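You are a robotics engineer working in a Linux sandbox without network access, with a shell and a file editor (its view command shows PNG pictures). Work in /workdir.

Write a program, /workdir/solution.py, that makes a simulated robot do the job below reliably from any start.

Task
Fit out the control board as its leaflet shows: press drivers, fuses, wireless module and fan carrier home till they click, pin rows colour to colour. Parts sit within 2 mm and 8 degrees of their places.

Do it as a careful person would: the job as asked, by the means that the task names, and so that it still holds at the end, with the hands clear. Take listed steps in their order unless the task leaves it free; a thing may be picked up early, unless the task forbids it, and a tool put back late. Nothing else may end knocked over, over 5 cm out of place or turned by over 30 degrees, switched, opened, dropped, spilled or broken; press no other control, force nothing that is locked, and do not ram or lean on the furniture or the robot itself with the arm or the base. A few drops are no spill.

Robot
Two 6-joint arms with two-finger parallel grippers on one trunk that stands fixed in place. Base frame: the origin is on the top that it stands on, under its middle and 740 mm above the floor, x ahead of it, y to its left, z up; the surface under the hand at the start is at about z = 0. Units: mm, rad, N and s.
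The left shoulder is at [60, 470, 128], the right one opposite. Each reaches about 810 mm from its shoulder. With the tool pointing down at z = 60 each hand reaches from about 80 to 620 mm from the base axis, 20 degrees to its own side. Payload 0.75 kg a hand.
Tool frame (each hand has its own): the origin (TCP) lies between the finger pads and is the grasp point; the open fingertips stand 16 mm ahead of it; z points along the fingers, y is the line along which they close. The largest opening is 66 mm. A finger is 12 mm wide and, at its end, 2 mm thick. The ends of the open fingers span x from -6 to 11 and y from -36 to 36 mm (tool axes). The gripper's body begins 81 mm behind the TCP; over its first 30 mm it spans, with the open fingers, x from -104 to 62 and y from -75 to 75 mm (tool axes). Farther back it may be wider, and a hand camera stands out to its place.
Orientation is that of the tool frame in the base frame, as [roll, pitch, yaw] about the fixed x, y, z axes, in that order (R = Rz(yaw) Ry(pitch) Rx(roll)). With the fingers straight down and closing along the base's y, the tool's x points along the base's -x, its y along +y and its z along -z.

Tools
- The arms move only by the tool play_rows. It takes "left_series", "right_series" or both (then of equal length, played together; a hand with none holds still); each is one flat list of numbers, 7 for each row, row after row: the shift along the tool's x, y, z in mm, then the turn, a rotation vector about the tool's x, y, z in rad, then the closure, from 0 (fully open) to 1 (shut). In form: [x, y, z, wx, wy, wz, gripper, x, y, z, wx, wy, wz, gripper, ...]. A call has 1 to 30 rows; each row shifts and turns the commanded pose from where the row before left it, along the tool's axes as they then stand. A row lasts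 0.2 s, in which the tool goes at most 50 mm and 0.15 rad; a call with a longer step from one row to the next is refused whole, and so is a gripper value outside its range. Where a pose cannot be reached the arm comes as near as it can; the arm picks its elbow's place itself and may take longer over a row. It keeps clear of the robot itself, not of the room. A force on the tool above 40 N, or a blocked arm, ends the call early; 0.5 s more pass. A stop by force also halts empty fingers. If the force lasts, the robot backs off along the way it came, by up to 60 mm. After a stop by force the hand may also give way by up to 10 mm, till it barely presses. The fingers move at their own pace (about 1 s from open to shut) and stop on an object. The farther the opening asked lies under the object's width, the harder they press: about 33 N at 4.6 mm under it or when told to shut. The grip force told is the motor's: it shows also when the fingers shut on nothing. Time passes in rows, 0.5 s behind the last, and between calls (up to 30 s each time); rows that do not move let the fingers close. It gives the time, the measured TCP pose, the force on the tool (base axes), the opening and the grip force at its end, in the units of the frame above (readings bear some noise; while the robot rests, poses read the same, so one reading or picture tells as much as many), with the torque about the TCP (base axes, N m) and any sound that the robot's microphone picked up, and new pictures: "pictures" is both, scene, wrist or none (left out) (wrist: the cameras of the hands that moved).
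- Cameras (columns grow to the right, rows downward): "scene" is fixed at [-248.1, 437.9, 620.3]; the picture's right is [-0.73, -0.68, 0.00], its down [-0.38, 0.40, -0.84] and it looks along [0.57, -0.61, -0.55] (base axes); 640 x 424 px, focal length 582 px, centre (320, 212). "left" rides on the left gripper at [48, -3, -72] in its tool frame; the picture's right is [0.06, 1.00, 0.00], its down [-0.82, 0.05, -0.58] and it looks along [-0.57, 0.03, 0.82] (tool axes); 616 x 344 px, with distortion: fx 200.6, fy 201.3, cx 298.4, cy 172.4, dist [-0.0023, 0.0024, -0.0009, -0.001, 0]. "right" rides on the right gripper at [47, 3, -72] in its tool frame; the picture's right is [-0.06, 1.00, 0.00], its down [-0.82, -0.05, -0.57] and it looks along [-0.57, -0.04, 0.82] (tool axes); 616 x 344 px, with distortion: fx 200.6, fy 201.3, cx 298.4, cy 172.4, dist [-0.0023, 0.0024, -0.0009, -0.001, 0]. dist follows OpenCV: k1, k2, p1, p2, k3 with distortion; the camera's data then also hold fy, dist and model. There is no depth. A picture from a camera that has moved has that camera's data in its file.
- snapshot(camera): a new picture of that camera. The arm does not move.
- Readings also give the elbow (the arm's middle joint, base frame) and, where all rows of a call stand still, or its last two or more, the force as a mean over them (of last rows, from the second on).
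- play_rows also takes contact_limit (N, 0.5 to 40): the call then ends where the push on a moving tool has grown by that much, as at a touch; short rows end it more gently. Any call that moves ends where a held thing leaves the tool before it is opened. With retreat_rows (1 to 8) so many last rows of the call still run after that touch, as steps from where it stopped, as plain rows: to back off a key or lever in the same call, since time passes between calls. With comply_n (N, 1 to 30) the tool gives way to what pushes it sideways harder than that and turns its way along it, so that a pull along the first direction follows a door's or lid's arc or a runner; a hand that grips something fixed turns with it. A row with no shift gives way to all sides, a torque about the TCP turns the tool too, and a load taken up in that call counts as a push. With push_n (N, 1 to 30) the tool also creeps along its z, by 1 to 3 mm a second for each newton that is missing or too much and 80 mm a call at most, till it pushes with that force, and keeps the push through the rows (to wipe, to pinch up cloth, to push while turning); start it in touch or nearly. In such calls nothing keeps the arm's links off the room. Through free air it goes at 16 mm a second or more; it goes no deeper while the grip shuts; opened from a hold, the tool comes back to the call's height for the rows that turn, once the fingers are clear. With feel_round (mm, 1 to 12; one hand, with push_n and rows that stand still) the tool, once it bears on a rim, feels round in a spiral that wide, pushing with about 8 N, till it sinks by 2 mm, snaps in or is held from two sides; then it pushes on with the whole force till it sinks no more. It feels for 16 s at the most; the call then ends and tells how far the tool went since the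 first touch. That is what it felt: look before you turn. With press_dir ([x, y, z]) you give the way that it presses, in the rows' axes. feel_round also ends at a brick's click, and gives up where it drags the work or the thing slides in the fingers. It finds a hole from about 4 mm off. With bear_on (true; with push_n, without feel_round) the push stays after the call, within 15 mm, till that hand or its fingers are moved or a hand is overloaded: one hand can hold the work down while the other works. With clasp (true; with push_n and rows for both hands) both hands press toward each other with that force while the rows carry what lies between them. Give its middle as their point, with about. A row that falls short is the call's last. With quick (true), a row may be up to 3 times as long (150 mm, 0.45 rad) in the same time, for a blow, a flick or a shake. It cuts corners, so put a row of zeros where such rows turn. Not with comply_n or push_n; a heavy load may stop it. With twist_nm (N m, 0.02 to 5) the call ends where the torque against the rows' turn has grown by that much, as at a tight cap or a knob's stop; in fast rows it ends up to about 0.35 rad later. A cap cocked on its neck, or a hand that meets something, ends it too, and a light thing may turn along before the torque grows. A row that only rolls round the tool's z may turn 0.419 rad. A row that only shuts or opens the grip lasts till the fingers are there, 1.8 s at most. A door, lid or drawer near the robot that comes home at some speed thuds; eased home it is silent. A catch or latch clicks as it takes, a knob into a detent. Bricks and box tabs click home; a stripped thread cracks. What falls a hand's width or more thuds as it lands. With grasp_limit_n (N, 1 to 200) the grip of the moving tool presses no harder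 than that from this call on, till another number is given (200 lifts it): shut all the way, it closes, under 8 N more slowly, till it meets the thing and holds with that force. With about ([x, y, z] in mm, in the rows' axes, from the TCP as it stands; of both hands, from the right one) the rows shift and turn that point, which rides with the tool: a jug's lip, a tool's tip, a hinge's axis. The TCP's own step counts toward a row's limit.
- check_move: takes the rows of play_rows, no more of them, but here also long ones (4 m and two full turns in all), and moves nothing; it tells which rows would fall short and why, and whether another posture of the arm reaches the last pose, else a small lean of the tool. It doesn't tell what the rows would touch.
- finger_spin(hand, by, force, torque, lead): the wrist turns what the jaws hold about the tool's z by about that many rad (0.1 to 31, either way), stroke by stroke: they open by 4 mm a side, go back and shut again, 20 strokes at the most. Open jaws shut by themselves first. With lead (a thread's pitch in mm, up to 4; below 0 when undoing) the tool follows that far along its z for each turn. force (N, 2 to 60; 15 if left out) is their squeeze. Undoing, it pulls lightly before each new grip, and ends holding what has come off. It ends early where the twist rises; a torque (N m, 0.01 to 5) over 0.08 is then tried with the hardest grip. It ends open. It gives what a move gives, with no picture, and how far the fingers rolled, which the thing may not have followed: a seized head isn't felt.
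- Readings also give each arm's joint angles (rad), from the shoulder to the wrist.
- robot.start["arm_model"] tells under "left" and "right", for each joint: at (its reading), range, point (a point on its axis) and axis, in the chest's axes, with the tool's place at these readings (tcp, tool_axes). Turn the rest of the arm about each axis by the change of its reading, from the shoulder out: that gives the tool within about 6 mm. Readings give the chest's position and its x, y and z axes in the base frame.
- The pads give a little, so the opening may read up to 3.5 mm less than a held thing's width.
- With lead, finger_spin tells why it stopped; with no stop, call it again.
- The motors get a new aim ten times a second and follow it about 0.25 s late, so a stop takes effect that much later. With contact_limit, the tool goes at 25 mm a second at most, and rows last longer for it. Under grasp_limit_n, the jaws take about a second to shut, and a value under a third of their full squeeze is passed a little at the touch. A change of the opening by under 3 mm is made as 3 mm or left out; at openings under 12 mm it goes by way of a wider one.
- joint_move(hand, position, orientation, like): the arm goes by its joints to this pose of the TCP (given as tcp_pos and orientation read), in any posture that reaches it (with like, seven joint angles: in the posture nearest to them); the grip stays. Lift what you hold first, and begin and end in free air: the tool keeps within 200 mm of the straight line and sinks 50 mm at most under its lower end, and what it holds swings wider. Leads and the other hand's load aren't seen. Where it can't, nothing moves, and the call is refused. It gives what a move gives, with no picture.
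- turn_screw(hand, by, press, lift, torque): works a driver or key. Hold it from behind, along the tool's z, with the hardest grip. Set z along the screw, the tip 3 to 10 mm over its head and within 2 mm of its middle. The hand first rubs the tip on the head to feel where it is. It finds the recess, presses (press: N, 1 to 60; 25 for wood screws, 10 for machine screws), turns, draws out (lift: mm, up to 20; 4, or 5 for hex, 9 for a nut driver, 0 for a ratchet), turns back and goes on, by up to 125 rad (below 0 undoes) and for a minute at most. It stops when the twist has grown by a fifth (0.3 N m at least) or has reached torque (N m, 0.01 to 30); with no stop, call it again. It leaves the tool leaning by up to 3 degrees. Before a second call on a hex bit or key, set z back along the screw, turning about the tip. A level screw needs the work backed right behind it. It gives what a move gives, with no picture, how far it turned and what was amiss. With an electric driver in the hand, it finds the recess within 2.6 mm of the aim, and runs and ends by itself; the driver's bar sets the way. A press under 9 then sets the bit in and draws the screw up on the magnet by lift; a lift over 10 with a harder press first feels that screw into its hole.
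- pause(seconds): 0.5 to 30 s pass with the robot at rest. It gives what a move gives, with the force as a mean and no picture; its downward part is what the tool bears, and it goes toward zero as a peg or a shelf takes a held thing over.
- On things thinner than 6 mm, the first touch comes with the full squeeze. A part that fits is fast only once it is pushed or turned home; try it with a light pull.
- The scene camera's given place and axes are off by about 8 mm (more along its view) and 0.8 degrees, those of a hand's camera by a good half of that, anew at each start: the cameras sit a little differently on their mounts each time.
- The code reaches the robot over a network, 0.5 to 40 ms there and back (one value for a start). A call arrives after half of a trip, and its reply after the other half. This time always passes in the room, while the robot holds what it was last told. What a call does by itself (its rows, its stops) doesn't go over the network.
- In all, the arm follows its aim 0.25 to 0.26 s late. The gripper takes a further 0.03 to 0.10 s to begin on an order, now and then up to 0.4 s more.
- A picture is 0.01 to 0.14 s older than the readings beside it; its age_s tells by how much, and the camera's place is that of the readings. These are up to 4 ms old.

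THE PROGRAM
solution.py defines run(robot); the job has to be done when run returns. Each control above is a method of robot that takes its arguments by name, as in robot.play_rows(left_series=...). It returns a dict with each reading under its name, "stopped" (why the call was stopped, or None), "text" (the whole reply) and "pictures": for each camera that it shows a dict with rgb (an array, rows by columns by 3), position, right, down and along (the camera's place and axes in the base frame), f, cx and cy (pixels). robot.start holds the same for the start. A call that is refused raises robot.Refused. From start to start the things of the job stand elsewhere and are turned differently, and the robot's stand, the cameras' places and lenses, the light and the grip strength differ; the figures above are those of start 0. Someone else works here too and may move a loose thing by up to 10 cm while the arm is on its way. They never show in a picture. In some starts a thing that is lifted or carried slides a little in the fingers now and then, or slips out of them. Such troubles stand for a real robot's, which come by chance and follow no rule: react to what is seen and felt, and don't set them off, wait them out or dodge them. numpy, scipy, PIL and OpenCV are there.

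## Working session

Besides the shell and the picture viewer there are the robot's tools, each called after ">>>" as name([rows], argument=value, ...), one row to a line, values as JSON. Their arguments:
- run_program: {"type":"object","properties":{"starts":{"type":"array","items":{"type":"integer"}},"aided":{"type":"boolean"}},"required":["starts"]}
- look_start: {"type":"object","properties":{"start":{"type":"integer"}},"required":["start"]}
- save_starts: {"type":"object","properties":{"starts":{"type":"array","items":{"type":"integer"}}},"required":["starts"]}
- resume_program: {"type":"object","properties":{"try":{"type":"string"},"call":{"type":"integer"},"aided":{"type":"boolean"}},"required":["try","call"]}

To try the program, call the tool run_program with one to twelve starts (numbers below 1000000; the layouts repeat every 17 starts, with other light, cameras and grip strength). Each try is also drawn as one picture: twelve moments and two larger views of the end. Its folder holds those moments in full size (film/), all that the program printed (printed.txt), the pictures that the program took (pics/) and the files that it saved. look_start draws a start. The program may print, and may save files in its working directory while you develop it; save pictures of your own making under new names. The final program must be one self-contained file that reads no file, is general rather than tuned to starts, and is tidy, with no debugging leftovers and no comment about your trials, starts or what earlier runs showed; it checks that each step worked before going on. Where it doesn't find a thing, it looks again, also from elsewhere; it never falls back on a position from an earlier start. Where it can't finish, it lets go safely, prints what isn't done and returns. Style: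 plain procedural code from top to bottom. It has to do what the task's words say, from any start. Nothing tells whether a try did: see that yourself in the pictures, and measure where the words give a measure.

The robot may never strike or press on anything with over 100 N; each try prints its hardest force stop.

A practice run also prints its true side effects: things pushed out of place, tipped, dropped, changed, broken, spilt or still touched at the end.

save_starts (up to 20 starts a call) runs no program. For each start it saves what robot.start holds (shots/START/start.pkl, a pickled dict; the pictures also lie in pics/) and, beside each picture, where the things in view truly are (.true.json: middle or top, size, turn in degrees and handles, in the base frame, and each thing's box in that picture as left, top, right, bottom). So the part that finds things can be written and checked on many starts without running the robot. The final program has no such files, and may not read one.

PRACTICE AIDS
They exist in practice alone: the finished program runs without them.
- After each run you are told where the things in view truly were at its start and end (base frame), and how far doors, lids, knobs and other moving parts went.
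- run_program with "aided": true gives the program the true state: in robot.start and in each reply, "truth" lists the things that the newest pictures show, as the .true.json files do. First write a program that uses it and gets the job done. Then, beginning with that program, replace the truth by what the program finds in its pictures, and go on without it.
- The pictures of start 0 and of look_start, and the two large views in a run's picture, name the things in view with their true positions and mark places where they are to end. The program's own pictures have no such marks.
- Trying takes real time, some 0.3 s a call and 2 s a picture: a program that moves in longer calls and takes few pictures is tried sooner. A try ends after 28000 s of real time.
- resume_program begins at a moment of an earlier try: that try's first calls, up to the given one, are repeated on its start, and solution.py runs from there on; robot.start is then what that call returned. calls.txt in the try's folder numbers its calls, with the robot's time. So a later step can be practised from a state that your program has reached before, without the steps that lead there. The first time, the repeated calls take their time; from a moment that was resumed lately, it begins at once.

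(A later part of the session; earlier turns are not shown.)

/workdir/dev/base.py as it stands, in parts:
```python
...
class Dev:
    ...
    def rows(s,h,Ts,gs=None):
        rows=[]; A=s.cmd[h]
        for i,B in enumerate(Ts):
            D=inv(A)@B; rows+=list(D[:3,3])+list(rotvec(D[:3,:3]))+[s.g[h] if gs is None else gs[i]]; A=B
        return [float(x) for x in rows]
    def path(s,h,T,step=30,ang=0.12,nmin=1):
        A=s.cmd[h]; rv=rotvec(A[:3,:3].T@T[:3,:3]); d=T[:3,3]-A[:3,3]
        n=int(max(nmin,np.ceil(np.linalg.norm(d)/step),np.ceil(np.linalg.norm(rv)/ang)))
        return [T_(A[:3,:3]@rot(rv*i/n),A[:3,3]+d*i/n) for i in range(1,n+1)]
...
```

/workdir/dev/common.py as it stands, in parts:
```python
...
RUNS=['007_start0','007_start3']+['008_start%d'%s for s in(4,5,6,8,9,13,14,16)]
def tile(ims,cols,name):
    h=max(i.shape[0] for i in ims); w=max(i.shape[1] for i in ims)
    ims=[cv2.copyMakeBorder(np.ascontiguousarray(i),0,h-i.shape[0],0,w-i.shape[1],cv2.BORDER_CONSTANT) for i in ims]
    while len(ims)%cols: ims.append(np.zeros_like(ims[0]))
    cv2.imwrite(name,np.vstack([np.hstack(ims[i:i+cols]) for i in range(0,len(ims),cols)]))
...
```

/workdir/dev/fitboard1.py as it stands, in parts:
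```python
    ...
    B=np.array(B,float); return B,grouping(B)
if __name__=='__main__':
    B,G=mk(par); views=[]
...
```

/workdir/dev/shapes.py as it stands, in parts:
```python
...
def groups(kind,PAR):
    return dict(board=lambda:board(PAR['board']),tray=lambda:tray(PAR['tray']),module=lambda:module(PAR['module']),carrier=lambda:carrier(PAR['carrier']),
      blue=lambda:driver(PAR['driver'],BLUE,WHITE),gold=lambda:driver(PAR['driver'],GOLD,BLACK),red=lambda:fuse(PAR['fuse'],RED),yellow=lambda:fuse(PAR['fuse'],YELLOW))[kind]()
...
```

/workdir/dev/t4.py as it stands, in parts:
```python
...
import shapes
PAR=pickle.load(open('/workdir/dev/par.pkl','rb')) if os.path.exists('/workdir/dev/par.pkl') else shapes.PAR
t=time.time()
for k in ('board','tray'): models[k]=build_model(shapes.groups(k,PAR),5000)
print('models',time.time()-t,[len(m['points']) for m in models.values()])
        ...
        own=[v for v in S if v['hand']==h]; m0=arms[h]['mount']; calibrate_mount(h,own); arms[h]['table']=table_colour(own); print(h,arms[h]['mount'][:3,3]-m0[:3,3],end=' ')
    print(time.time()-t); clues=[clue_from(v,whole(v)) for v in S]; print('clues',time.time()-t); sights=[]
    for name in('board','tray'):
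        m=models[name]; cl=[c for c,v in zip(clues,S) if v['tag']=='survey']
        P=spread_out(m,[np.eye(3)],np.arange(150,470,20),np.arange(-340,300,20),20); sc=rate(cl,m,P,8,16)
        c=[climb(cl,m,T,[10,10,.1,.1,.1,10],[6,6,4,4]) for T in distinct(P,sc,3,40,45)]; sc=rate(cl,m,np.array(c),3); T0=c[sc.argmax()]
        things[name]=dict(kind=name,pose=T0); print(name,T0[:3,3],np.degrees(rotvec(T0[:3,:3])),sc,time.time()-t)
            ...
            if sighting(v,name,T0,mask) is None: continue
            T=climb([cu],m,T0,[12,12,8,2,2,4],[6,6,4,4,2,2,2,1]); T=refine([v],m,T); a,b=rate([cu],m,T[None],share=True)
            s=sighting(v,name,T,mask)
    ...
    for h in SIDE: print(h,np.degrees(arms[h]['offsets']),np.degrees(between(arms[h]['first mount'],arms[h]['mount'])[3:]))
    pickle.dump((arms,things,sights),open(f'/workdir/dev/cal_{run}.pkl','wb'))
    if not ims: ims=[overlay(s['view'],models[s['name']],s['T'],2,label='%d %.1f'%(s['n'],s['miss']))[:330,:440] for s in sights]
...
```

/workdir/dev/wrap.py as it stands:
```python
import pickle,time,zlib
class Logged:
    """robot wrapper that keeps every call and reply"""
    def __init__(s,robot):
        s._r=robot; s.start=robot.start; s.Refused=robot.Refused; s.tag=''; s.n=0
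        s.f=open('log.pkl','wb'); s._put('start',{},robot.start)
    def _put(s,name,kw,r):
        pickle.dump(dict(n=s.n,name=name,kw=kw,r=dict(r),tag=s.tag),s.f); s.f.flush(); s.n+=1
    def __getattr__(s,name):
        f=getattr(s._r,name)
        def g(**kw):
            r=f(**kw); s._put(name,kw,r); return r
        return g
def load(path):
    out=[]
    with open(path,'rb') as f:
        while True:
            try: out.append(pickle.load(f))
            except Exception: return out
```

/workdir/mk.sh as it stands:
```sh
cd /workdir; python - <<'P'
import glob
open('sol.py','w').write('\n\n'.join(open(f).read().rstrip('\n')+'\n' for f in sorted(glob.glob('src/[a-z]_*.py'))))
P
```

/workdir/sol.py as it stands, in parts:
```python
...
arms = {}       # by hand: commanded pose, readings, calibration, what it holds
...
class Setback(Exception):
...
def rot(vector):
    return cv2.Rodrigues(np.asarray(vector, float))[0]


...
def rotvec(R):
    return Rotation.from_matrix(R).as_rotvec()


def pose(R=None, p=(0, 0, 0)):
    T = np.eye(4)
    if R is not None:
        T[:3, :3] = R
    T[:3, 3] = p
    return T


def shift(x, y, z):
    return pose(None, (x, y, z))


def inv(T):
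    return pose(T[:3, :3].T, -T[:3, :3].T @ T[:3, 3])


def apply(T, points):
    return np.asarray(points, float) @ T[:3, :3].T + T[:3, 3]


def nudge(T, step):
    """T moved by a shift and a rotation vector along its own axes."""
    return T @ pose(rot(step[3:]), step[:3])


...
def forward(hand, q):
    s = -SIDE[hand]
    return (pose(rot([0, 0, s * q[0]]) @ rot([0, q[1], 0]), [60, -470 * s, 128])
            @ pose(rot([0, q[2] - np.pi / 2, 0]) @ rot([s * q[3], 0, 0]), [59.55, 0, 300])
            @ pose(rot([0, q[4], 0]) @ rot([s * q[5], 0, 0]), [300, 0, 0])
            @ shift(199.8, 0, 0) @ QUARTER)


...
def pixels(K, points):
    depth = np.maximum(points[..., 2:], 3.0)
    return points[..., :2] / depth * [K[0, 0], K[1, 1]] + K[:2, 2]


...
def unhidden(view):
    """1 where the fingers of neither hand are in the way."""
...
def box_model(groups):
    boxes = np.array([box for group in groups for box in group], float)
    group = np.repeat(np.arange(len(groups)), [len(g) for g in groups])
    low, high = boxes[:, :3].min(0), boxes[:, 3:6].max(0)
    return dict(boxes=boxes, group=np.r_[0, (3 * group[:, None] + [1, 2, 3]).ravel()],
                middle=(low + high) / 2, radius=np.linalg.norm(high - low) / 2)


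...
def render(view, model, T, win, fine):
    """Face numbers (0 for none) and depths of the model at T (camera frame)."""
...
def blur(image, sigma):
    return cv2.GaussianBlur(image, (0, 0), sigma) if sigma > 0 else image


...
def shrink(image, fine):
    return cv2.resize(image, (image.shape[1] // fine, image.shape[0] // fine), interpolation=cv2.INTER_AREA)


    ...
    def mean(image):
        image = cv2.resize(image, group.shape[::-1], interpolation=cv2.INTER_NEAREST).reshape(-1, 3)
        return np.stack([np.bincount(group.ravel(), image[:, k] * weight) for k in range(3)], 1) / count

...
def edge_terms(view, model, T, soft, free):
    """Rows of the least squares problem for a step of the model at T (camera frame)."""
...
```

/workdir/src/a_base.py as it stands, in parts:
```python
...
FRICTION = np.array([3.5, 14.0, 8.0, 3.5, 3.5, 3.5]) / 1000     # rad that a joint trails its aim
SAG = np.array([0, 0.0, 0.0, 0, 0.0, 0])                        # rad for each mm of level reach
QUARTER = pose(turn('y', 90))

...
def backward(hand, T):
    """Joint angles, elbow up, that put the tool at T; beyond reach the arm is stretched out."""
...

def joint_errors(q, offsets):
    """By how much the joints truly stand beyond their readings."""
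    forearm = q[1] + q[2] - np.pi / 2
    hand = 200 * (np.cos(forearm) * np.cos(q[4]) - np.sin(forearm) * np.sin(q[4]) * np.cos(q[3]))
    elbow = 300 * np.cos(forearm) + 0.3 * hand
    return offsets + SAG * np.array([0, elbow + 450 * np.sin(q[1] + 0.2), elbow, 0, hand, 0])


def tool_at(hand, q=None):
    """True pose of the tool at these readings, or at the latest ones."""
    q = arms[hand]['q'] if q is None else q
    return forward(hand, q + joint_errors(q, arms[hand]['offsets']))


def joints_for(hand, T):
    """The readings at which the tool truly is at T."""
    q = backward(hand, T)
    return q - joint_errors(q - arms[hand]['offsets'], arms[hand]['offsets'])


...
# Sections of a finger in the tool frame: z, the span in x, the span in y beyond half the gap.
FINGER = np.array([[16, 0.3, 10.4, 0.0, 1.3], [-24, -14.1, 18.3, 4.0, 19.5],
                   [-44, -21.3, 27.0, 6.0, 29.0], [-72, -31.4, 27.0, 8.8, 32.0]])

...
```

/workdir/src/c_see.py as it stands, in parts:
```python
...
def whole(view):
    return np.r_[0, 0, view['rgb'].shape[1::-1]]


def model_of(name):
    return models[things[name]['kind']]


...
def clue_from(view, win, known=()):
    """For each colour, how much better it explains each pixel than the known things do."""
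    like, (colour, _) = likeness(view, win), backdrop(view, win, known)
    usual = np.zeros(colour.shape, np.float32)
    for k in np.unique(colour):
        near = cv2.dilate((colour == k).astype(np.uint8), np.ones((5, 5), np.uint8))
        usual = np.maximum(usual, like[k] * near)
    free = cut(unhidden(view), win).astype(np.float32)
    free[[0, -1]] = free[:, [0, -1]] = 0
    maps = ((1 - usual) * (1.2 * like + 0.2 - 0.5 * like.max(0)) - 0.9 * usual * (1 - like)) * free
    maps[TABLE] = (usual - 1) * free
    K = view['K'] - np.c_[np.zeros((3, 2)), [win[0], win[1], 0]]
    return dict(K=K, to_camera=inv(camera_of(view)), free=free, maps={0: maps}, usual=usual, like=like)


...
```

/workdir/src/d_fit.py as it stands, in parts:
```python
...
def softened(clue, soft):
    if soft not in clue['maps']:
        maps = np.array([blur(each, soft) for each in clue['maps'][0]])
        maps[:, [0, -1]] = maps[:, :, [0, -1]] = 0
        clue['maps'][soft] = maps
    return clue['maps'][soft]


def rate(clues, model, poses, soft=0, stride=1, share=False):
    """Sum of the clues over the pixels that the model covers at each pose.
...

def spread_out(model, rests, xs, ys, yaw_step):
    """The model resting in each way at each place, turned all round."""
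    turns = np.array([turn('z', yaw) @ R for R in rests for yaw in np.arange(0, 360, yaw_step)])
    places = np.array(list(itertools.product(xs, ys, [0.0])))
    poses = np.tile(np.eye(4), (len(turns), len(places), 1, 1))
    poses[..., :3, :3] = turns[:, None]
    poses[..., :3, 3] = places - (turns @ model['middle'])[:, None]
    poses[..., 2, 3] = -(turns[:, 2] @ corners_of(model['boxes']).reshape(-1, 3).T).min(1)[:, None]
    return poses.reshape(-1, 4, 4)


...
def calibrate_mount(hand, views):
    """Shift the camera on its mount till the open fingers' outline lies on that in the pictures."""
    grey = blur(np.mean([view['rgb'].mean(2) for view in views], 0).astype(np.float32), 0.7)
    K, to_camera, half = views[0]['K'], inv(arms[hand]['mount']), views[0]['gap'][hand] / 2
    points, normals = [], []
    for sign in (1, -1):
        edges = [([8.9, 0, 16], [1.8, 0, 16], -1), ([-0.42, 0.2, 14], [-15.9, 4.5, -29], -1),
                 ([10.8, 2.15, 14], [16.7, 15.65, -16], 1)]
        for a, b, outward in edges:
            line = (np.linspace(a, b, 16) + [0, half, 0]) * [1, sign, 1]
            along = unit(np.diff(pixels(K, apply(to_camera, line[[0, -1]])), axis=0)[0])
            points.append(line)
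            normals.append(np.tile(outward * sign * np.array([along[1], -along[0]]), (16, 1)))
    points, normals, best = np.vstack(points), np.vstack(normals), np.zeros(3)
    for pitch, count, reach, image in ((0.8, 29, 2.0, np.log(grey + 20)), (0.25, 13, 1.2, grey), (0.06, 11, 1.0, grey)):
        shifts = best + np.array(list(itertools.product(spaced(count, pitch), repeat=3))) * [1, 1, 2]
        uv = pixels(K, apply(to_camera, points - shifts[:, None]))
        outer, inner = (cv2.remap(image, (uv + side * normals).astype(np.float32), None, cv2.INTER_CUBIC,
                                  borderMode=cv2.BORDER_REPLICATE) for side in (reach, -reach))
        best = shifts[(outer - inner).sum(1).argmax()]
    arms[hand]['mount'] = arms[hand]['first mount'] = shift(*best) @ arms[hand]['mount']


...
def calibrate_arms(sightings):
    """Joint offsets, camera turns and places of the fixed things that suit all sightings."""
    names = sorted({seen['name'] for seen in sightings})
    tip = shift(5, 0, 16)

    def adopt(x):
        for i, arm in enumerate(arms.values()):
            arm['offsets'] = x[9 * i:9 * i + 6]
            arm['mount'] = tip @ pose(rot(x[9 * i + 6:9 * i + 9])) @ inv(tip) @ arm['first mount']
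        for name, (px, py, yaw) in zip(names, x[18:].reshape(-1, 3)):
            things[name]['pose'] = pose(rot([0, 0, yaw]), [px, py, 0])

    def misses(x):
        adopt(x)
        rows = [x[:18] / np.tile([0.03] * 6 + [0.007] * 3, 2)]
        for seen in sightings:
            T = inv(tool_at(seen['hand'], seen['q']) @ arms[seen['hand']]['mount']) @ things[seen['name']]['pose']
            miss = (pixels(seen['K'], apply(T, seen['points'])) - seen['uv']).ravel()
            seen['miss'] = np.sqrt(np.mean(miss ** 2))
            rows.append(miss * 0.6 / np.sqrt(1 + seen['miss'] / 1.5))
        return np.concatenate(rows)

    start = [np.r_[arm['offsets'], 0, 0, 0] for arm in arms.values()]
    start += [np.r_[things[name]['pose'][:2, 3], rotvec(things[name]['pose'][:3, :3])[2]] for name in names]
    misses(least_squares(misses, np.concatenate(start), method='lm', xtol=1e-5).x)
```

View /workdir/v/a.png

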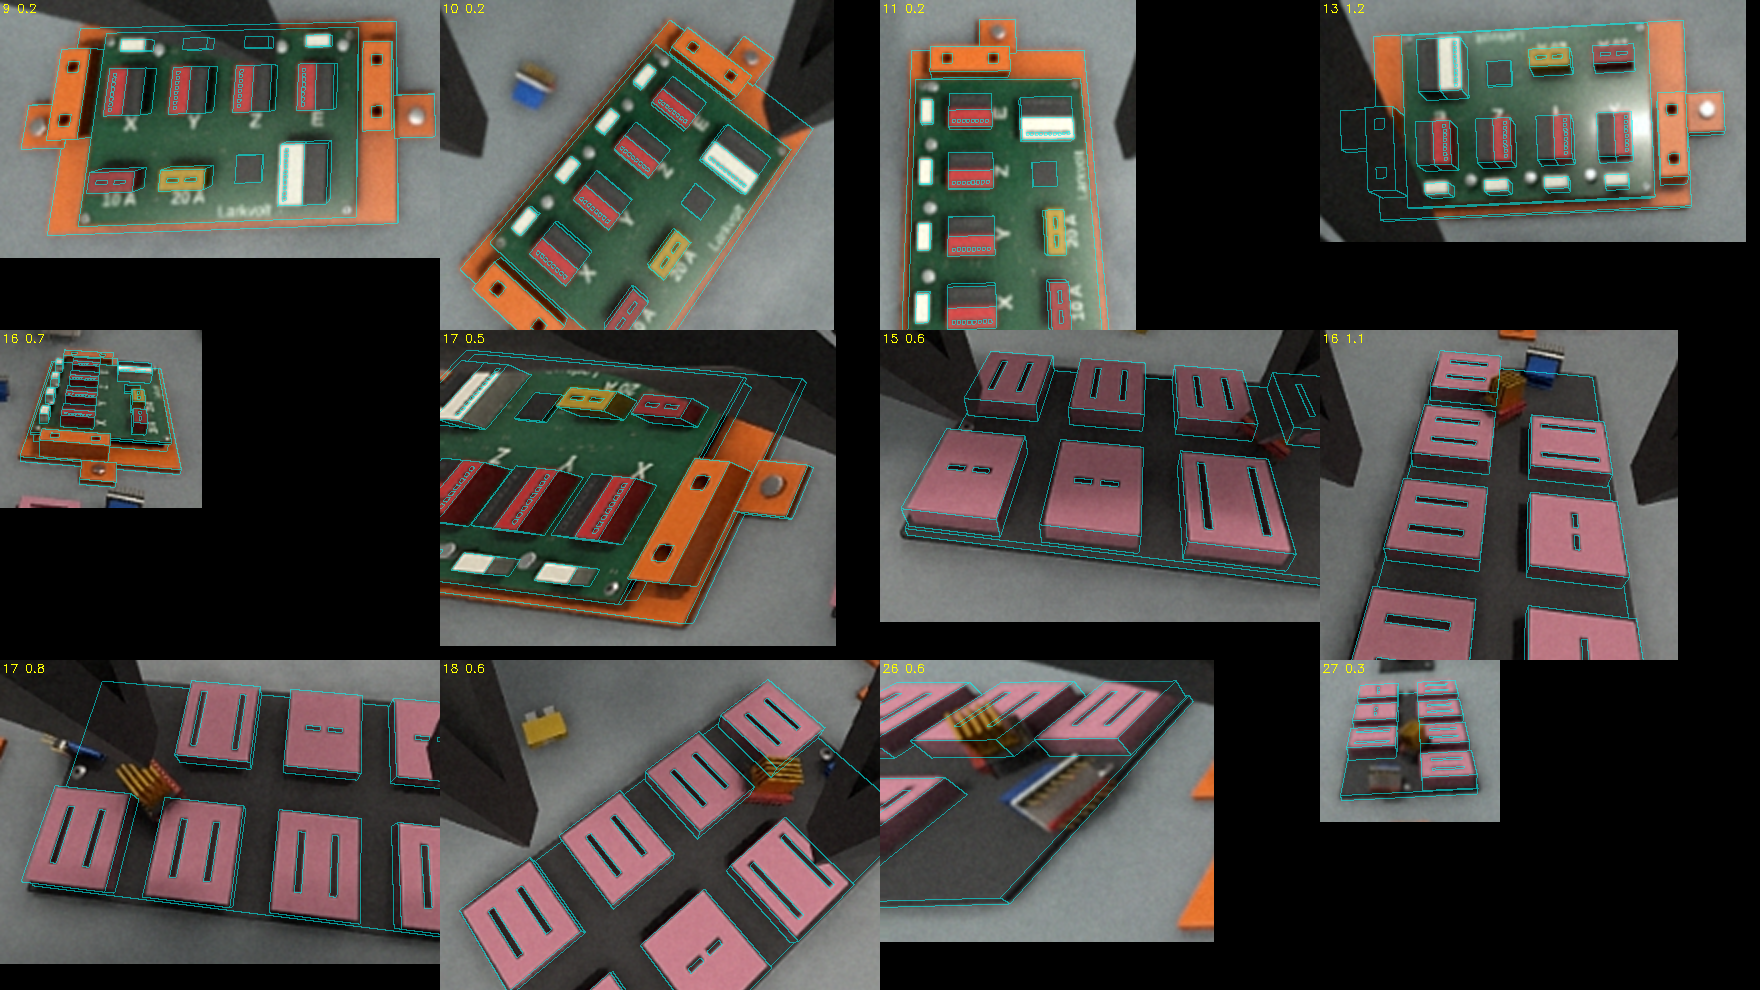

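```bash
cd /workdir; cat > dev/sfit.py <<'E'
from common import *
import shapes,copy
def getpar():
    P=copy.deepcopy(shapes.PAR)
    if os.path.exists('/workdir/dev/par.pkl'):
        for k,d in pickle.load(open('/workdir/dev/par.pkl','rb')).items(): P[k].update({a:b for a,b in d.items() if a in P[k]})
    return P
def putpar(P,fam):
    Q=getpar(); Q[fam]=P[fam]; pickle.dump(Q,open('/workdir/dev/par.pkl','wb'))
def shapefit(P,fam,items,free,iters,soft=0,dh=0.3):
    """items: dict(view,kind,T (camera frame),mask)"""
    for it in range(iters):
        n=len(free); Hs=np.zeros((n,n)); bs=np.zeros(n); keep=[]; tot=[]; M={}
        for kind in {i['kind'] for i in items}:
            M[kind]=[box_model(shapes.groups(kind,P))]
            for k in free:
                for sg in (1,-1):
                    Q=copy.deepcopy(P); Q[fam][k]+=sg*dh; M[kind].append(box_model(shapes.groups(kind,Q)))
        for I in items:
            ms=M[I['kind']]; J,e,x=edge_terms(I['view'],ms[0],I['T'],soft,I['mask']); cols=[]
            col=np.zeros((ms[0]['group'].max()+1,3),np.float32); col[:len(x['colours'])]=x['colours']
            for j in range(n):
                im=[]
                for m in ms[1+2*j:3+2*j]:
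                    g=m['group'][render(I['view'],m,I['T'],x['win'],2)[0]]; im.append(shrink(col[g],2)+x['around']*shrink((g==0).astype(np.float32),2)[...,None])
                d=blur((im[0]-im[1])/(2*dh),0.7); d=blur(d,soft)-0.9*blur(d,2.5+2*soft); cols.append((d[x['use']]*x['root']).ravel())
            A=np.array(cols).T.astype(float); H=J.T@J+1e-6*np.eye(6); K=np.linalg.solve(H,J.T@A); k0=np.linalg.solve(H,J.T@e)
            Hs+=A.T@A-A.T@J@K; bs+=A.T@e-A.T@J@k0; keep.append((K,k0)); I['rms']=np.sqrt(np.mean(e**2)); tot.append(I['rms'])
        d=np.clip(1.4*np.linalg.solve(Hs+np.eye(n)*300*len(items),bs),-1,1)
        for k,x in zip(free,d): P[fam][k]+=x
        for I,(K,k0) in zip(items,keep): I['T']=nudge(I['T'],k0-K@d)
        print(it,'rms',np.round(np.mean(tot),2),'maxd',np.abs(d).max().round(2),free[np.abs(d).argmax()],end='; ',flush=True)
    print('\n',{k:round(float(v),2) for k,v in P[fam].items()})
if __name__=='__main__':
    fam=sys.argv[1]; P=getpar(); items=[]
    for run in sys.argv[2:]:
        a,t,s=pickle.load(open(f'/workdir/dev/cal_{run}.pkl','rb')); arms.update(a)
        items+=[dict(view=x['view'],kind=fam,T=x['T'],mask=unhidden(x['view'])) for x in s if x['name']==fam and x['view']['tag']==fam and x['miss']<2]
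    print(len(items)); free=[k for k in P[fam] if k not in('sp','pz' if fam=='board' else 'bz')]
    shapefit(P,fam,items,free,3,0.7); shapefit(P,fam,items,free,5); putpar(P,fam)
E
(python dev/t4.py 007_start3 008_start4 008_start5 008_start6 > v/o1.txt &  python dev/t4.py 008_start8 008_start9 008_start13 008_start16 > v/o2.txt; wait); grep -v "^clues\|^fits\|^cal\|^models" v/o1.txt v/o2.txt -h | cut -c1-330; (python dev/sfit.py tray 007_start0 008_start13 008_start16 008_start5 > v/o1.txt & python dev/sfit.py board 007_start0 008_start13 008_start9 008_start6 > v/o2.txt; wait); cat v/o1.txt v/o2.txt
```

```text
left [-0.8  -0.37 -3.1 ] right [-1.48  1.73 -0.26] 0.8438234329223633
board [ 336.29 -102.78    0.1 ] [-0.09 -0.08  1.59] [15104.17  9697.42  9591.79] 3.5853052139282227
tray [336.34 106.33   0.05] [ 0.    0.09 -2.25] [10083.87  7509.59  7400.9 ] 14.402982473373413
lb3:0.55/0.7 lb6:0.62/0.7 rb8:0.60/1.4 rb9:0.64/0.6 rb10:0.59/0.4 rb11:0.61/0.5 rb13:0.34/0.9 lb16:0.48/0.9 lb17:0.60/0.4 rb36:0.61/0.6 rb37:0.53/1.2 rb38:0.53/0.9 rb39:0.59/0.5 lt2:0.55/0.6 lt3:0.56/0.3 lt5:0.55/0.5 lt15:0.53/0.6 lt16:0.57/1.0 lt17:0.58/0.8 lt18:0.59/0.8 rt37:0.45/0.4
left [-0.21 -0.65  0.33  2.48  1.22  1.13] [-0.19 -0.34 -0.38]
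right [ 0.4   0.26 -0.34 -2.75  4.46  1.42] [-0.26  0.    0.07]
left [-1.66 -2.65  0.46] right [-1.91  2.95 -1.  ] 0.7202134132385254
board [ 326.3  -117.59    0.06] [-0.03 -0.04 -1.11] [23331.85 16143.76 15999.63] 244.06188082695007
tray [330.4  115.94   0.01] [ 0.03 -0.01 -0.26] [13244.04  9796.42 13119.65] 248.31153678894043
lb3:0.53/0.7 lb6:0.59/1.0 rb8:0.59/0.9 rb9:0.59/0.6 rb10:0.54/0.3 rb11:0.56/0.3 rb13:0.39/0.7 lb16:0.45/0.8 rb30:0.58/0.7 rb31:0.54/0.7 rb32:0.58/0.9 rb33:0.59/1.0 lt2:0.55/0.3 lt3:0.56/0.3 lt5:0.54/0.8 lt15:0.56/0.5 lt16:0.57/0.7 lt17:0.57/0.6 lt18:0.57/1.0 rt30:0.47/1.1 rt31:0.50/0.3
left [ 0.09 -0.48  0.12 -0.54 -1.46 -0.31] [ 0.02 -0.41 -0.26]
right [ 1.05  0.39 -0.81 -3.31 -0.68  1.89] [-0.6   0.07  0.14]
left [-7.87 -0.55 -3.2 ] right [ 3.81  4.13 -3.32] 0.5900518894195557
board [ 332.62 -132.7     0.02] [-0.05 -0.05 -3.6 ] [22672.68 15154.96 15210.04] 2.732030153274536
tray [347.37 110.05  -0.02] [ 0.04 -0.   -5.17] [13319.79  9386.55  9403.91] 6.6938793659210205
lb3:0.54/0.9 lb6:0.63/1.6 rb8:0.61/1.2 rb9:0.62/0.3 rb10:0.61/0.2 rb11:0.62/0.4 rb13:0.38/0.7 lb16:0.49/0.7 rb27:0.60/0.4 rb28:0.57/0.9 rb29:0.54/1.1 rb30:0.59/0.6 lt2:0.57/0.3 lt3:0.56/0.4 lt5:0.55/0.4 lt15:0.55/0.8 lt16:0.55/1.0 lt17:0.56/0.7 lt18:0.57/0.7 rt27:0.46/0.4 rt28:0.51/0.4
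left [-2.79 -1.14  0.84  6.5   0.69 -0.19] [-0.56 -0.21 -0.11]
right [ 0.14 -0.46  0.42  0.04 -0.92 -2.86] [-0.35  0.55  0.23]
left [2.59 0.49 0.98] right [-5.17  0.67  6.64] 0.5911250114440918
board [ 283.04 -178.41   -0.01] [-0.04 -0.1   0.  ] [22157.87 12522.68 21771.51] 2.539224147796631
tray [278.41  63.19   0.02] [0.09 0.02 1.08] [9970.75 7401.62 7393.08] 6.562334299087524
rb8:0.64/0.6 rb9:0.41/0.4 rb10:0.38/0.3 rb11:0.35/0.2 lb15:0.53/0.7 lb16:0.42/0.6 lb17:0.55/0.9 rb32:0.36/0.4 rb34:0.40/1.1 rb35:0.34/0.6 lt2:0.59/0.4 lt3:0.55/0.4 lt5:0.55/0.8 lt6:0.51/0.5 rt8:0.45/0.6 lt15:0.54/0.7 lt16:0.57/1.1 lt17:0.56/0.9 lt18:0.58/0.7 rt33:0.48/0.2
left [ 0.26 -0.48  0.15 -0.55  0.35  3.58] [-0.64  0.04 -0.31]
right [-0.28  0.24 -0.56  0.91  0.78 -0.7 ] [-0.89  0.39  0.24]Traceback (most recent call last):
  File "/workdir/dev/sfit.py", line 37, in <module>
    a,t,s=pickle.load(open(f'/workdir/dev/cal_{run}.pkl','rb')); arms.update(a)
                      ~~~~^^^^^^^^^^^^^^^^^^^^^^^^^^^^^^^^^^^^
FileNotFoundError: [Errno 2] No such file or directory: '/workdir/dev/cal_008_start6.pkl'
Traceback (most recent call last):
  File "/workdir/dev/sfit.py", line 37, in <module>
    a,t,s=pickle.load(open(f'/workdir/dev/cal_{run}.pkl','rb')); arms.update(a)
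                      ~~~~^^^^^^^^^^^^^^^^^^^^^^^^^^^^^^^^^^^^
FileNotFoundError: [Errno 2] No such file or directory: '/workdir/dev/cal_008_start5.pkl'
```

```bash
cd /workdir; python - <<'E'
s=open('src/c_see.py').read()
s=s.replace("free=free, maps={0: maps}, usual=usual, like=like)","free=free, maps=maps, soft=0, softened=maps)")
s=s.replace('''def model_of(name):''','''def halved(view):
    K = np.array([[0.5, 0, -0.25], [0, 0.5, -0.25], [0, 0, 1]]) @ view['K']
    return dict(view, rgb=cv2.resize(view['rgb'], None, fx=0.5, fy=0.5, interpolation=cv2.INTER_AREA), K=K)


def model_of(name):''')
open('src/c_see.py','w').write(s)
s=open('src/d_fit.py').read()
s=s.replace('''    if soft not in clue['maps']:
        maps = np.array([blur(each, soft) for each in clue['maps'][0]])
        maps[:, [0, -1]] = maps[:, :, [0, -1]] = 0
        clue['maps'][soft] = maps
    return clue['maps'][soft]''','''    if soft != clue['soft']:
        maps = np.array([blur(each, soft) for each in clue['maps']])
        maps[:, [0, -1]] = maps[:, :, [0, -1]] = 0
        clue.update(soft=soft, softened=maps)
    return clue['softened']''')
s=s.replace("def spread_out(model, rests, xs, ys, yaw_step):","def spread_out(model, rests, xs, ys, yaws):").replace("for yaw in np.arange(0, 360, yaw_step)]","for yaw in yaws]").replace("at each place, turned all round.","at each place with each yaw.")
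open('src/d_fit.py','w').write(s)
s=open('dev/t4.py').read()
s=s.replace("clue_from(v,whole(v))","clue_from(halved(v),whole(halved(v)))").replace("np.arange(-340,300,20),20); sc=rate(cl,m,P,8,16)","np.arange(-340,300,20),np.arange(-60,61,15)); sc=rate(cl,m,P,4,16)").replace("[6,6,4,4])","[3,3,2,2])").replace("np.array(c),3)","np.array(c),2)").replace("[6,6,4,4,2,2,2,1]","[3,3,2,2,1.1,1.1,1.1,0]").replace("PAR=pickle.load(open('/workdir/dev/par.pkl','rb')) if os.path.exists('/workdir/dev/par.pkl') else shapes.PAR","from sfit import getpar; PAR=getpar()")
s=s.replace("shapes.groups(k,PAR),5000","shapes.groups(k,PAR),3000")
s+="import resource; print('mem',resource.getrusage(0).ru_maxrss/1e3)\n"
open('dev/t4.py','w').write(s)
E
sh mk.sh; python dev/t4.py 008_start5 008_start6 | cut -c1-330; (python dev/sfit.py tray 007_start0 008_start13 008_start16 008_start5 > v/o1.txt & python dev/sfit.py board 007_start0 008_start13 008_start9 008_start6 > v/o2.txt; wait); cat v/o1.txt v/o2.txt
```

```text
models 3.0576674938201904 [1416, 2144]
left [ 3.58  0.06 -9.98] right [-1.48  0.19  0.  ] 0.7677216529846191
clues 0.9177689552307129
board [ 279.91 -128.14    0.04] [-0.07 -0.03 -1.13] [6170.46 6100.23 5676.71] 1.4085044860839844
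tray [285.68 105.4    0.05] [ 0.06  0.03 -1.59] [2622.17 2620.09 2554.61] 5.2217628955841064
fits 6.807223796844482
cal 7.301048517227173
lb3:0.53/0.7 lb6:0.58/0.6 rb8:0.62/1.2 rb9:0.54/0.2 rb10:0.48/0.2 rb11:0.49/0.2 lb16:0.46/0.7 lb17:0.59/0.8 rb28:0.57/0.5 rb29:0.53/0.7 rb30:0.52/1.5 rb31:0.57/0.5 lt2:0.55/0.3 lt3:0.53/0.3 lt5:0.49/0.6 lt15:0.53/0.5 lt16:0.54/1.1 lt17:0.56/1.2 lt18:0.55/0.8 rt28:0.45/0.4 rt29:0.50/0.2
left [-1.03 -0.78  0.16  1.62  2.14  0.24] [-0.9  -0.04 -0.15]
right [ 0.82  0.01 -0.1  -0.42 -1.17 -1.07] [-1.46  0.23  0.15]
left [ 2.65 -0.61  1.6 ] right [-0.61  3.45  1.48] 0.661865234375
clues 0.7804138660430908
board [ 331.75 -115.93    0.06] [-0.02 -0.03 -3.03] [3467.1  3438.77 3454.09] 1.180535078048706
tray [336.4  103.9    0.01] [ 0.03  0.05 -1.36] [1867.58 1855.81 1859.29] 4.7585344314575195
fits 6.534009695053101
cal 7.076134920120239
lb6:0.61/0.9 rb8:0.60/1.0 rb9:0.62/0.4 rb10:0.61/0.2 rb11:0.62/0.3 rb13:0.37/0.8 lb16:0.48/1.1 lb17:0.63/0.7 rb31:0.62/0.5 rb32:0.52/1.0 rb33:0.55/1.3 rb34:0.56/0.9 lt2:0.56/0.6 lt3:0.55/0.4 lt5:0.55/0.4 lt15:0.56/0.6 lt16:0.56/1.0 lt17:0.58/0.9 lt18:0.57/1.0 rt31:0.49/0.4 rt32:0.50/0.2
left [-0.68 -0.33  0.29  1.32  2.46 -3.53] [-0.54 -0.51 -0.2 ]
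right [ 1.79  0.18  0.06 -3.94  0.16 -0.53] [-0.39 -0.41 -0.3 ]
mem 501.192
16
0 rms 6.61 maxd 1.0 pl; 1 rms 4.87 maxd 1.0 pw; 2 rms 4.37 maxd 0.86 pl; 
 {'px': -0.14, 'pl': 94.7, 'pw': 174.85, 'pz': 5.17, 'sp': 46.0, 'bx': 26.46, 'bl': 34.71, 'bw': 30.69, 'bz': 14.0, 'dr': 6.49, 'dl': 21.33, 'dw': 2.53, 'mr': 9.12, 'ml': 26.44, 'fr': 4.73, 'fw': 2.3, 'fl': 6.76}
0 rms 4.59 maxd 0.64 pl; 1 rms 4.51 maxd 0.24 pl; 2 rms 4.51 maxd 0.05 pw; 3 rms 4.51 maxd 0.02 pz; 4 rms 4.51 maxd 0.01 pz; 
 {'px': 0.17, 'pl': 95.65, 'pw': 175.21, 'pz': 4.76, 'sp': 46.0, 'bx': 26.52, 'bl': 34.7, 'bw': 30.64, 'bz': 14.0, 'dr': 6.48, 'dl': 21.36, 'dw': 2.63, 'mr': 9.1, 'ml': 26.5, 'fr': 4.71, 'fw': 2.49, 'fl': 6.8}
16
0 rms 5.3 maxd 0.72 wrow; 1 rms 5.23 maxd 0.19 ol; 2 rms 5.23 maxd 0.17 pitch; 
 {'fx': -0.83, 'fl': 111.66, 'fw': 188.54, 'fz': 3.36, 'pl': 100.71, 'pw': 144.79, 'pz': 11.5, 'sx': 17.61, 'sp': 34.0, 'sl': 24.75, 'sw': 19.73, 'sz': 20.26, 'srow': 12.68, 'pitch': 2.44, 'hh': 1.86, 'wx': -26.37, 'wy': -46.1, 'wl': 29.72, 'ww': 24.59, 'wz': 20.38, 'wrow': 17.83, 'kx': 42.46, 'kl': 6.59, 'kw': 13.35, 'kz': 18.81, 'cx': -24.44, 'cy': -14.85, 'cs': 13.87, 'cz': 13.5, 'hx': -27.38, 'hy1': 52.07, 'hy2': 16.0, 'hl': 10.17, 'hw': 23.11, 'hz': 20.36, 'sd': 4.62, 'slw': 1.71, 'sll': 5.91, 'ox': 17.52, 'oy': 83.71, 'ol': 48.57, 'ow': 16.05, 'oz': 16.44, 'tx': -0.31, 'ty': 104.36, 'tw': 24.03, 'tz': 3.64, 'hox': 17.35, 'hoy': 83.86, 'hd': 13.98, 'hs': 5.79}
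0 rms 4.73 maxd 0.22 pitch; 1 rms 4.7 maxd 0.25 pitch; 2 rms 4.68 maxd 0.29 pitch; 3 rms 4.68 maxd 0.29 pitch; 4 rms 4.66 maxd 0.27 pitch; 
 {'fx': -0.78, 'fl': 111.41, 'fw': 188.59, 'fz': 3.23, 'pl': 100.57, 'pw': 144.43, 'pz': 11.5, 'sx': 17.69, 'sp': 34.0, 'sl': 24.63, 'sw': 19.46, 'sz': 20.33, 'srow': 12.65, 'pitch': 2.68, 'hh': 2.02, 'wx': -26.29, 'wy': -46.13, 'wl': 29.71, 'ww': 24.48, 'wz': 20.35, 'wrow': 17.87, 'kx': 42.69, 'kl': 6.36, 'kw': 13.3, 'kz': 18.71, 'cx': -24.49, 'cy': -14.96, 'cs': 13.82, 'cz': 13.43, 'hx': -27.34, 'hy1': 52.12, 'hy2': 16.0, 'hl': 10.16, 'hw': 23.08, 'hz': 20.19, 'sd': 4.61, 'slw': 1.76, 'sll': 5.95, 'ox': 17.66, 'oy': 83.92, 'ol': 48.22, 'ow': 15.95, 'oz': 16.13, 'tx': -0.11, 'ty': 104.61, 'tw': 23.8, 'tz': 3.33, 'hox': 17.55, 'hoy': 84.09, 'hd': 14.0, 'hs': 5.74}
```

```bash
cd /workdir; python - <<'E'
import sys; sys.path[:0]=['/workdir','/workdir/dev']
from sfit import *
P=getpar(); P['board'].update(pitch=2.54,srow=12.7,wrow=17.8); putpar(P,'board')
E
python dev/t4.py 007_start0 007_start3 008_start4 008_start5 008_start6 > v/o1.txt & python dev/t4.py 008_start8 008_start9 008_start13 008_start14 008_start16 > v/o2.txt; wait
cat > dev/gcal.py <<'E'
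from common import *
from scipy.sparse import lil_matrix
D=[]
for run in RUNS:
    a,t,s=pickle.load(open(f'/workdir/dev/cal_{run}.pkl','rb'))
    for x in s: x.pop('view')
    D.append((a,t,[x for x in s if x['miss']<3]))
tip=shift(5,0,16)
def feats(q):
    fa=q[1]+q[2]-np.pi/2
    hand=np.cos(fa)*np.cos(q[4])-np.sin(fa)*np.sin(q[4])*np.cos(q[3])
    return np.sin(q[1]+0.2),np.cos(fa),hand,np.cos(fa)*np.sin(q[4])*np.sin(q[3])
def res_run(d,x,g,show=False):
    a,t,S=d; rows=[x[:18]/np.tile([.03]*6+[.007]*3,2),x[24:26]/g['fs'],x[26:32]/g['ms']]; out=[]
    for s in S:
        i=0 if s['hand']=='left' else 1; k=0 if s['name']=='board' else 1; u,f,h,r=feats(s['q']); G=g['x']
        q=s['q']+x[9*i:9*i+6]+np.array([0,G[4]*u+G[5]*f,G[6]*f+G[7]*h,G[8]*r,G[9]*h,0])
        M=tip@pose(rot(x[9*i+6:9*i+9]),x[26+3*i:29+3*i]+G[10:13])@inv(tip)@a[s['hand']]['first mount']
        px,py,yaw=x[18+3*k:21+3*k]; W=pose(rot([0,0,yaw]),[px,py,G[2+k]])
        K=s['K'].copy(); K[[0,1],[0,1]]*=1+x[24+i]
        m=(pixels(K,apply(inv(forward(s['hand'],q)@M)@W,s['points']*(1+G[k])))-s['uv']).ravel(); out.append(np.sqrt(np.mean(m**2))); rows.append(m*0.6/np.sqrt(1+out[-1]/1.5))
    return out if show else np.concatenate(rows)
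def solve(free,fs,ms,label):
    g=dict(x=np.zeros(13),fs=fs,ms=ms); X=[np.r_[a['left']['offsets'],0,0,0,a['right']['offsets'],0,0,0,[c for n in('board','tray') for c in(*t[n]['pose'][:2,3],rotvec(t[n]['pose'][:3,:3])[2])],np.zeros(8)] for a,t,S in D]
    for it in range(3):
        H=np.zeros((13,13)); b=np.zeros(13); keep=[]
        for d,x in zip(D,X):
            r=res_run(d,x,g); J=np.array([(res_run(d,x+1e-6*e,g)-r)/1e-6 for e in np.eye(32)]).T
            A=np.array([(res_run(d,x,dict(g,x=g['x']+1e-6*e))-r)/1e-6 if i in free else 0*r for i,e in enumerate(np.eye(13))]).T
            K=np.linalg.solve(J.T@J,J.T@A); k0=np.linalg.solve(J.T@J,J.T@r); H+=A.T@A-A.T@J@K; b+=A.T@r-A.T@J@k0; keep.append((K,k0))
        C=np.linalg.inv(H+1e-3*np.eye(13)); dg=-C@b; g['x']=g['x']+dg
        for x,(K,k0) in zip(X,keep): x-=k0+K@dg
    m=np.concatenate([res_run(d,x,g,True) for d,x in zip(D,X)]); X=np.array(X); sc=np.r_[100,100,1,1,[1000]*6,1,1,1]
    print(label,'rms',np.sqrt(np.mean(m**2)).round(3),'G',(g['x']*sc)[free],'+-',(np.sqrt(np.diag(C))*sc*.5)[free]); print('   f%',100*X[:,24:26].ravel(),'\n   off mean',np.degrees(X[:,:18].reshape(-1,9).mean(0)),'sd',np.degrees(X[:,:18].reshape(-1,9).std(0)),'mount sd',X[:,26:].reshape(-1,3).std(0))
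solve([],1e-4,1e-2,'none')
solve([0,1,2,3,4,5,6,7,8,9],1e-4,1e-2,'sag')
solve(list(range(13)),1e-4,1e-2,'sag+mount')
solve(list(range(13)),0.02,1e-2,'f')
solve(list(range(13)),1e-4,1.0,'m')
E
python dev/gcal.py
```

```text
none rms 0.74 G [] +- []
   f% [0. 0. 0. 0. 0. 0. 0. 0. 0. 0. 0. 0. 0. 0. 0. 0. 0. 0. 0. 0.] 
   off mean [-0.04 -0.35  0.2   0.09  0.72 -0.16 -0.06 -0.49 -0.04] sd [1.07 0.57 0.54 2.78 1.53 2.03 0.32 0.35 0.12] mount sd [0. 0. 0.]
sag rms 0.555 G [  0.58  -1.34  -3.92  -4.36 -11.28  33.36  -3.7   -8.4    1.29  14.83] +- [0.05 0.06 0.23 0.25 0.71 2.78 1.95 0.79 0.42 1.1 ]
   f% [0. 0. 0. 0. 0. 0. 0. 0. 0. 0. 0. 0. 0. 0. 0. 0. 0. 0. 0. 0.] 
   off mean [-0.15 -1.13  0.18  0.2   0.58 -0.22 -0.13 -0.51 -0.02] sd [1.08 0.46 0.51 2.78 1.48 2.02 0.32 0.33 0.11] mount sd [0. 0. 0.]
sag+mount rms 0.271 G [-0.18 -2.15  0.79  0.39  1.77 -1.35  0.82 -0.37  1.06  0.2  -1.87  0.16 -0.62] +- [0.05 0.05 0.44 0.45 0.72 2.81 2.   0.76 0.97 1.24 0.04 0.03 0.29]
   f% [-0. -0. -0.  0.  0. -0.  0.  0.  0. -0. -0.  0.  0.  0. -0. -0. -0.  0.  0. -0.] 
   off mean [-0.11 -0.08 -0.02  0.26  0.66 -0.17  0.06 -0.   -0.01] sd [1.05 0.38 0.43 2.76 1.51 2.03 0.34 0.32 0.11] mount sd [0. 0. 0.]
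f rms 0.26 G [-0.15 -2.15  0.81  0.47  1.97 -3.21  1.05 -0.21  1.17 -0.13 -1.66  0.16 -0.83] +- [0.05 0.06 0.45 0.45 0.76 2.98 2.01 0.79 0.99 1.3  0.1  0.03 0.32]
   f% [-0.26  0.17  0.1   0.39  0.41  0.12  0.5   0.4   0.45  0.15  0.1   0.23  0.35  0.2   0.18  0.08  0.13  0.21  0.23 -0.  ] 
   off mean [-0.11 -0.01 -0.03  0.26  0.66 -0.18  0.06 -0.02 -0.01] sd [1.05 0.36 0.41 2.76 1.49 2.03 0.34 0.31 0.11] mount sd [0. 0. 0.]
m rms 0.242 G [-0.17 -2.22  0.85  0.49  1.78 -0.41  0.49 -0.07  1.17 -0.47 -1.89  0.11 -0.67] +- [0.05 0.06 0.45 0.45 0.74 2.84 2.01 0.79 0.98 1.3  0.12 0.12 0.31]
   f% [-0.  0.  0.  0.  0.  0.  0.  0.  0. -0.  0.  0.  0.  0. -0.  0.  0.  0. -0. -0.] 
   off mean [-0.1  -0.13 -0.01  0.27  0.67 -0.17  0.03  0.   -0.01] sd [1.05 0.36 0.4  2.76 1.49 2.02 0.29 0.29 0.11] mount sd [0.2  0.26 0.37]
```

```bash
cd /workdir; python - <<'E'
s=open('src/a_base.py').read()
a=s.index("def joint_errors"); b=s.index("def tool_at")
s=s[:a]+s[b:]
s=s.replace("SAG = np.array([0, 0.0, 0.0, 0, 0.0, 0])                        # rad for each mm of level reach\n","")
s=s.replace("""    q = arms[hand]['q'] if q is None else q
    return forward(hand, q + joint_errors(q, arms[hand]['offsets']))""","""    return forward(hand, (arms[hand]['q'] if q is None else q) + arms[hand]['offsets'])""")
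s=s.replace("""    q = backward(hand, T)
    return q - joint_errors(q - arms[hand]['offsets'], arms[hand]['offsets'])""","""    return backward(hand, T) - arms[hand]['offsets']""")
s=s.replace("""[[16, 0.3, 10.4, 0.0, 1.3], [-24, -14.1, 18.3, 4.0, 19.5],
                   [-44, -21.3, 27.0, 6.0, 29.0], [-72, -31.4, 27.0, 8.8, 32.0]]""","""[[16, -1.6, 8.5, 0.1, 1.5], [-24, -16.0, 16.4, 4.1, 19.7],
                   [-44, -23.2, 25.0, 6.1, 29.0], [-72, -33.3, 25.0, 8.9, 32.0]]""")
open('src/a_base.py','w').write(s)
s=open('src/d_fit.py').read()
s=s.replace("""[([8.9, 0, 16], [1.8, 0, 16], -1), ([-0.42, 0.2, 14], [-15.9, 4.5, -29], -1),
                 ([10.8, 2.15, 14], [16.7, 15.65, -16], 1)]""","""[([7.0, 0.15, 16], [-0.1, 0.15, 16], -1), ([-2.3, 0.35, 14], [-17.8, 4.65, -29], -1),
                 ([8.9, 2.3, 14], [14.8, 15.8, -16], 1)]""")
s=s.replace("tip = shift(5, 0, 16)","tip = shift(3.5, 0, 16)").replace("np.tile([0.03] * 6 + [0.007] * 3, 2)","np.tile([0.02, 0.01, 0.01, 0.05, 0.03, 0.04, 0.006, 0.006, 0.006], 2)").replace("rows.append(miss * 0.6 / np.sqrt(1 + seen['miss'] / 1.5))","rows.append(miss / np.sqrt(1 + seen['miss'] / 0.7))")
open('src/d_fit.py','w').write(s)
import sys; sys.path[:0]=['/workdir','/workdir/dev']
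from sfit import *
P=getpar()
for k in P['tray']: P['tray'][k]*=45/46
for k in('pz','bz'): P['tray'][k]+=0.3
for k in('fz','pz','sz','wz','kz','cz','hz','oz','tz'): P['board'][k]+=0.6
putpar(P,'tray'); putpar(P,'board')
E
sh mk.sh; python dev/t4.py 007_start0 007_start3 008_start4 008_start5 008_start6 > v/o1.txt & python dev/t4.py 008_start8 008_start9 008_start13 008_start14 008_start16 > v/o2.txt; wait
sed -i 's/^solve.*//; s/tip=shift(5,0,16)/tip=shift(3.5,0,16)/' dev/gcal.py; cat >> dev/gcal.py <<'E'
solve([0,1,2,3,10,11,12],1e-4,0.3,'mount')
solve([2,3,10,11],1e-4,0.3,'z')
E
python dev/gcal.py; grep -h "^lb\|^rb" v/o1.txt | cut -c1-400
```

```text
mount rms 0.248 G [-0.17 -0.02 -0.49 -0.53 -0.18  0.14  0.26] +- [0.05 0.06 0.24 0.26 0.05 0.05 0.1 ]
   f% [-0. -0. -0.  0.  0. -0.  0.  0.  0. -0.  0.  0.  0.  0. -0. -0. -0.  0.  0. -0.] 
   off mean [-0.13 -0.07  0.02  0.27  0.63 -0.18  0.04 -0.01 -0.  ] sd [1.05 0.35 0.4  2.75 1.51 2.03 0.32 0.3  0.11] mount sd [0.12 0.11 0.07]
z rms 0.251 G [-0.21 -0.14 -0.16  0.14] +- [0.19 0.21 0.04 0.05]
   f% [-0. -0. -0.  0.  0.  0.  0.  0.  0. -0.  0.  0.  0.  0. -0. -0. -0.  0.  0. -0.] 
   off mean [-0.15 -0.09 -0.01  0.26  0.67 -0.19  0.04  0.01 -0.01] sd [1.06 0.36 0.4  2.76 1.5  2.02 0.31 0.3  0.11] mount sd [0.12 0.11 0.07]
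rb9:0.55/0.2 rb10:0.52/0.3 rb11:0.51/0.3 rb13:0.40/0.3 lb16:0.45/0.5 rb38:0.59/0.5 rb39:0.46/0.3 rb40:0.51/0.3 rb41:0.57/0.2 lt2:0.55/0.1 lt3:0.50/0.3 lt5:0.55/0.5 lt6:0.51/0.3 rt8:0.50/0.5 lt15:0.55/0.4 lt16:0.54/0.5 lt17:0.57/0.2 lt18:0.56/0.3 rt38:0.42/0.6 rt39:0.48/0.2
rb8:0.62/0.2 rb9:0.55/0.3 rb10:0.50/0.1 rb11:0.51/0.1 rb13:0.32/0.3 lb16:0.44/0.2 lb17:0.59/0.3 rb34:0.57/0.3 rb35:0.46/0.2 rb36:0.55/0.3 rb37:0.58/0.2 lt2:0.55/0.1 lt3:0.50/0.3 lt5:0.54/0.4 lt6:0.53/0.1 rt8:0.46/0.6 lt15:0.53/0.2 lt16:0.52/0.2 lt17:0.54/0.1 lt18:0.53/0.2 rt34:0.47/0.3 rt35:0.46/0.2
lb3:0.50/0.3 lb6:0.61/0.3 rb8:0.54/0.2 rb9:0.60/0.2 rb10:0.57/0.2 rb11:0.59/0.4 rb13:0.32/0.3 lb16:0.43/0.1 rb30:0.53/0.3 rb31:0.49/0.2 rb32:0.54/0.3 rb33:0.53/0.3 lt2:0.56/0.1 lt3:0.54/0.2 lt5:0.54/0.3 lt15:0.56/0.2 lt16:0.53/0.2 lt17:0.56/0.2 lt18:0.55/0.1 rt30:0.44/0.4 rt31:0.47/0.2
lb3:0.53/0.2 lb6:0.58/0.2 rb8:0.61/0.4 rb9:0.54/0.2 rb10:0.49/0.1 rb11:0.50/0.2 lb16:0.46/0.4 lb17:0.59/0.4 rb28:0.56/0.2 rb29:0.53/0.1 rb30:0.52/0.4 rb31:0.57/0.1 lt2:0.51/0.1 lt3:0.49/0.1 lt5:0.46/0.4 lt15:0.51/0.3 lt16:0.51/0.2 lt17:0.55/0.5 lt18:0.51/0.2 rt28:0.45/0.4 rt29:0.49/0.3
lb6:0.61/0.2 rb8:0.60/0.2 rb9:0.62/0.3 rb10:0.61/0.2 rb11:0.62/0.2 rb13:0.38/0.3 lb16:0.48/0.2 lb17:0.63/0.3 rb31:0.61/0.2 rb32:0.53/0.2 rb33:0.54/0.3 rb34:0.56/0.2 lt2:0.53/0.3 lt3:0.51/0.2 lt5:0.53/0.2 lt15:0.55/0.3 lt16:0.54/0.2 lt17:0.57/0.1 lt18:0.54/0.2 rt31:0.49/0.3 rt32:0.47/0.1
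```

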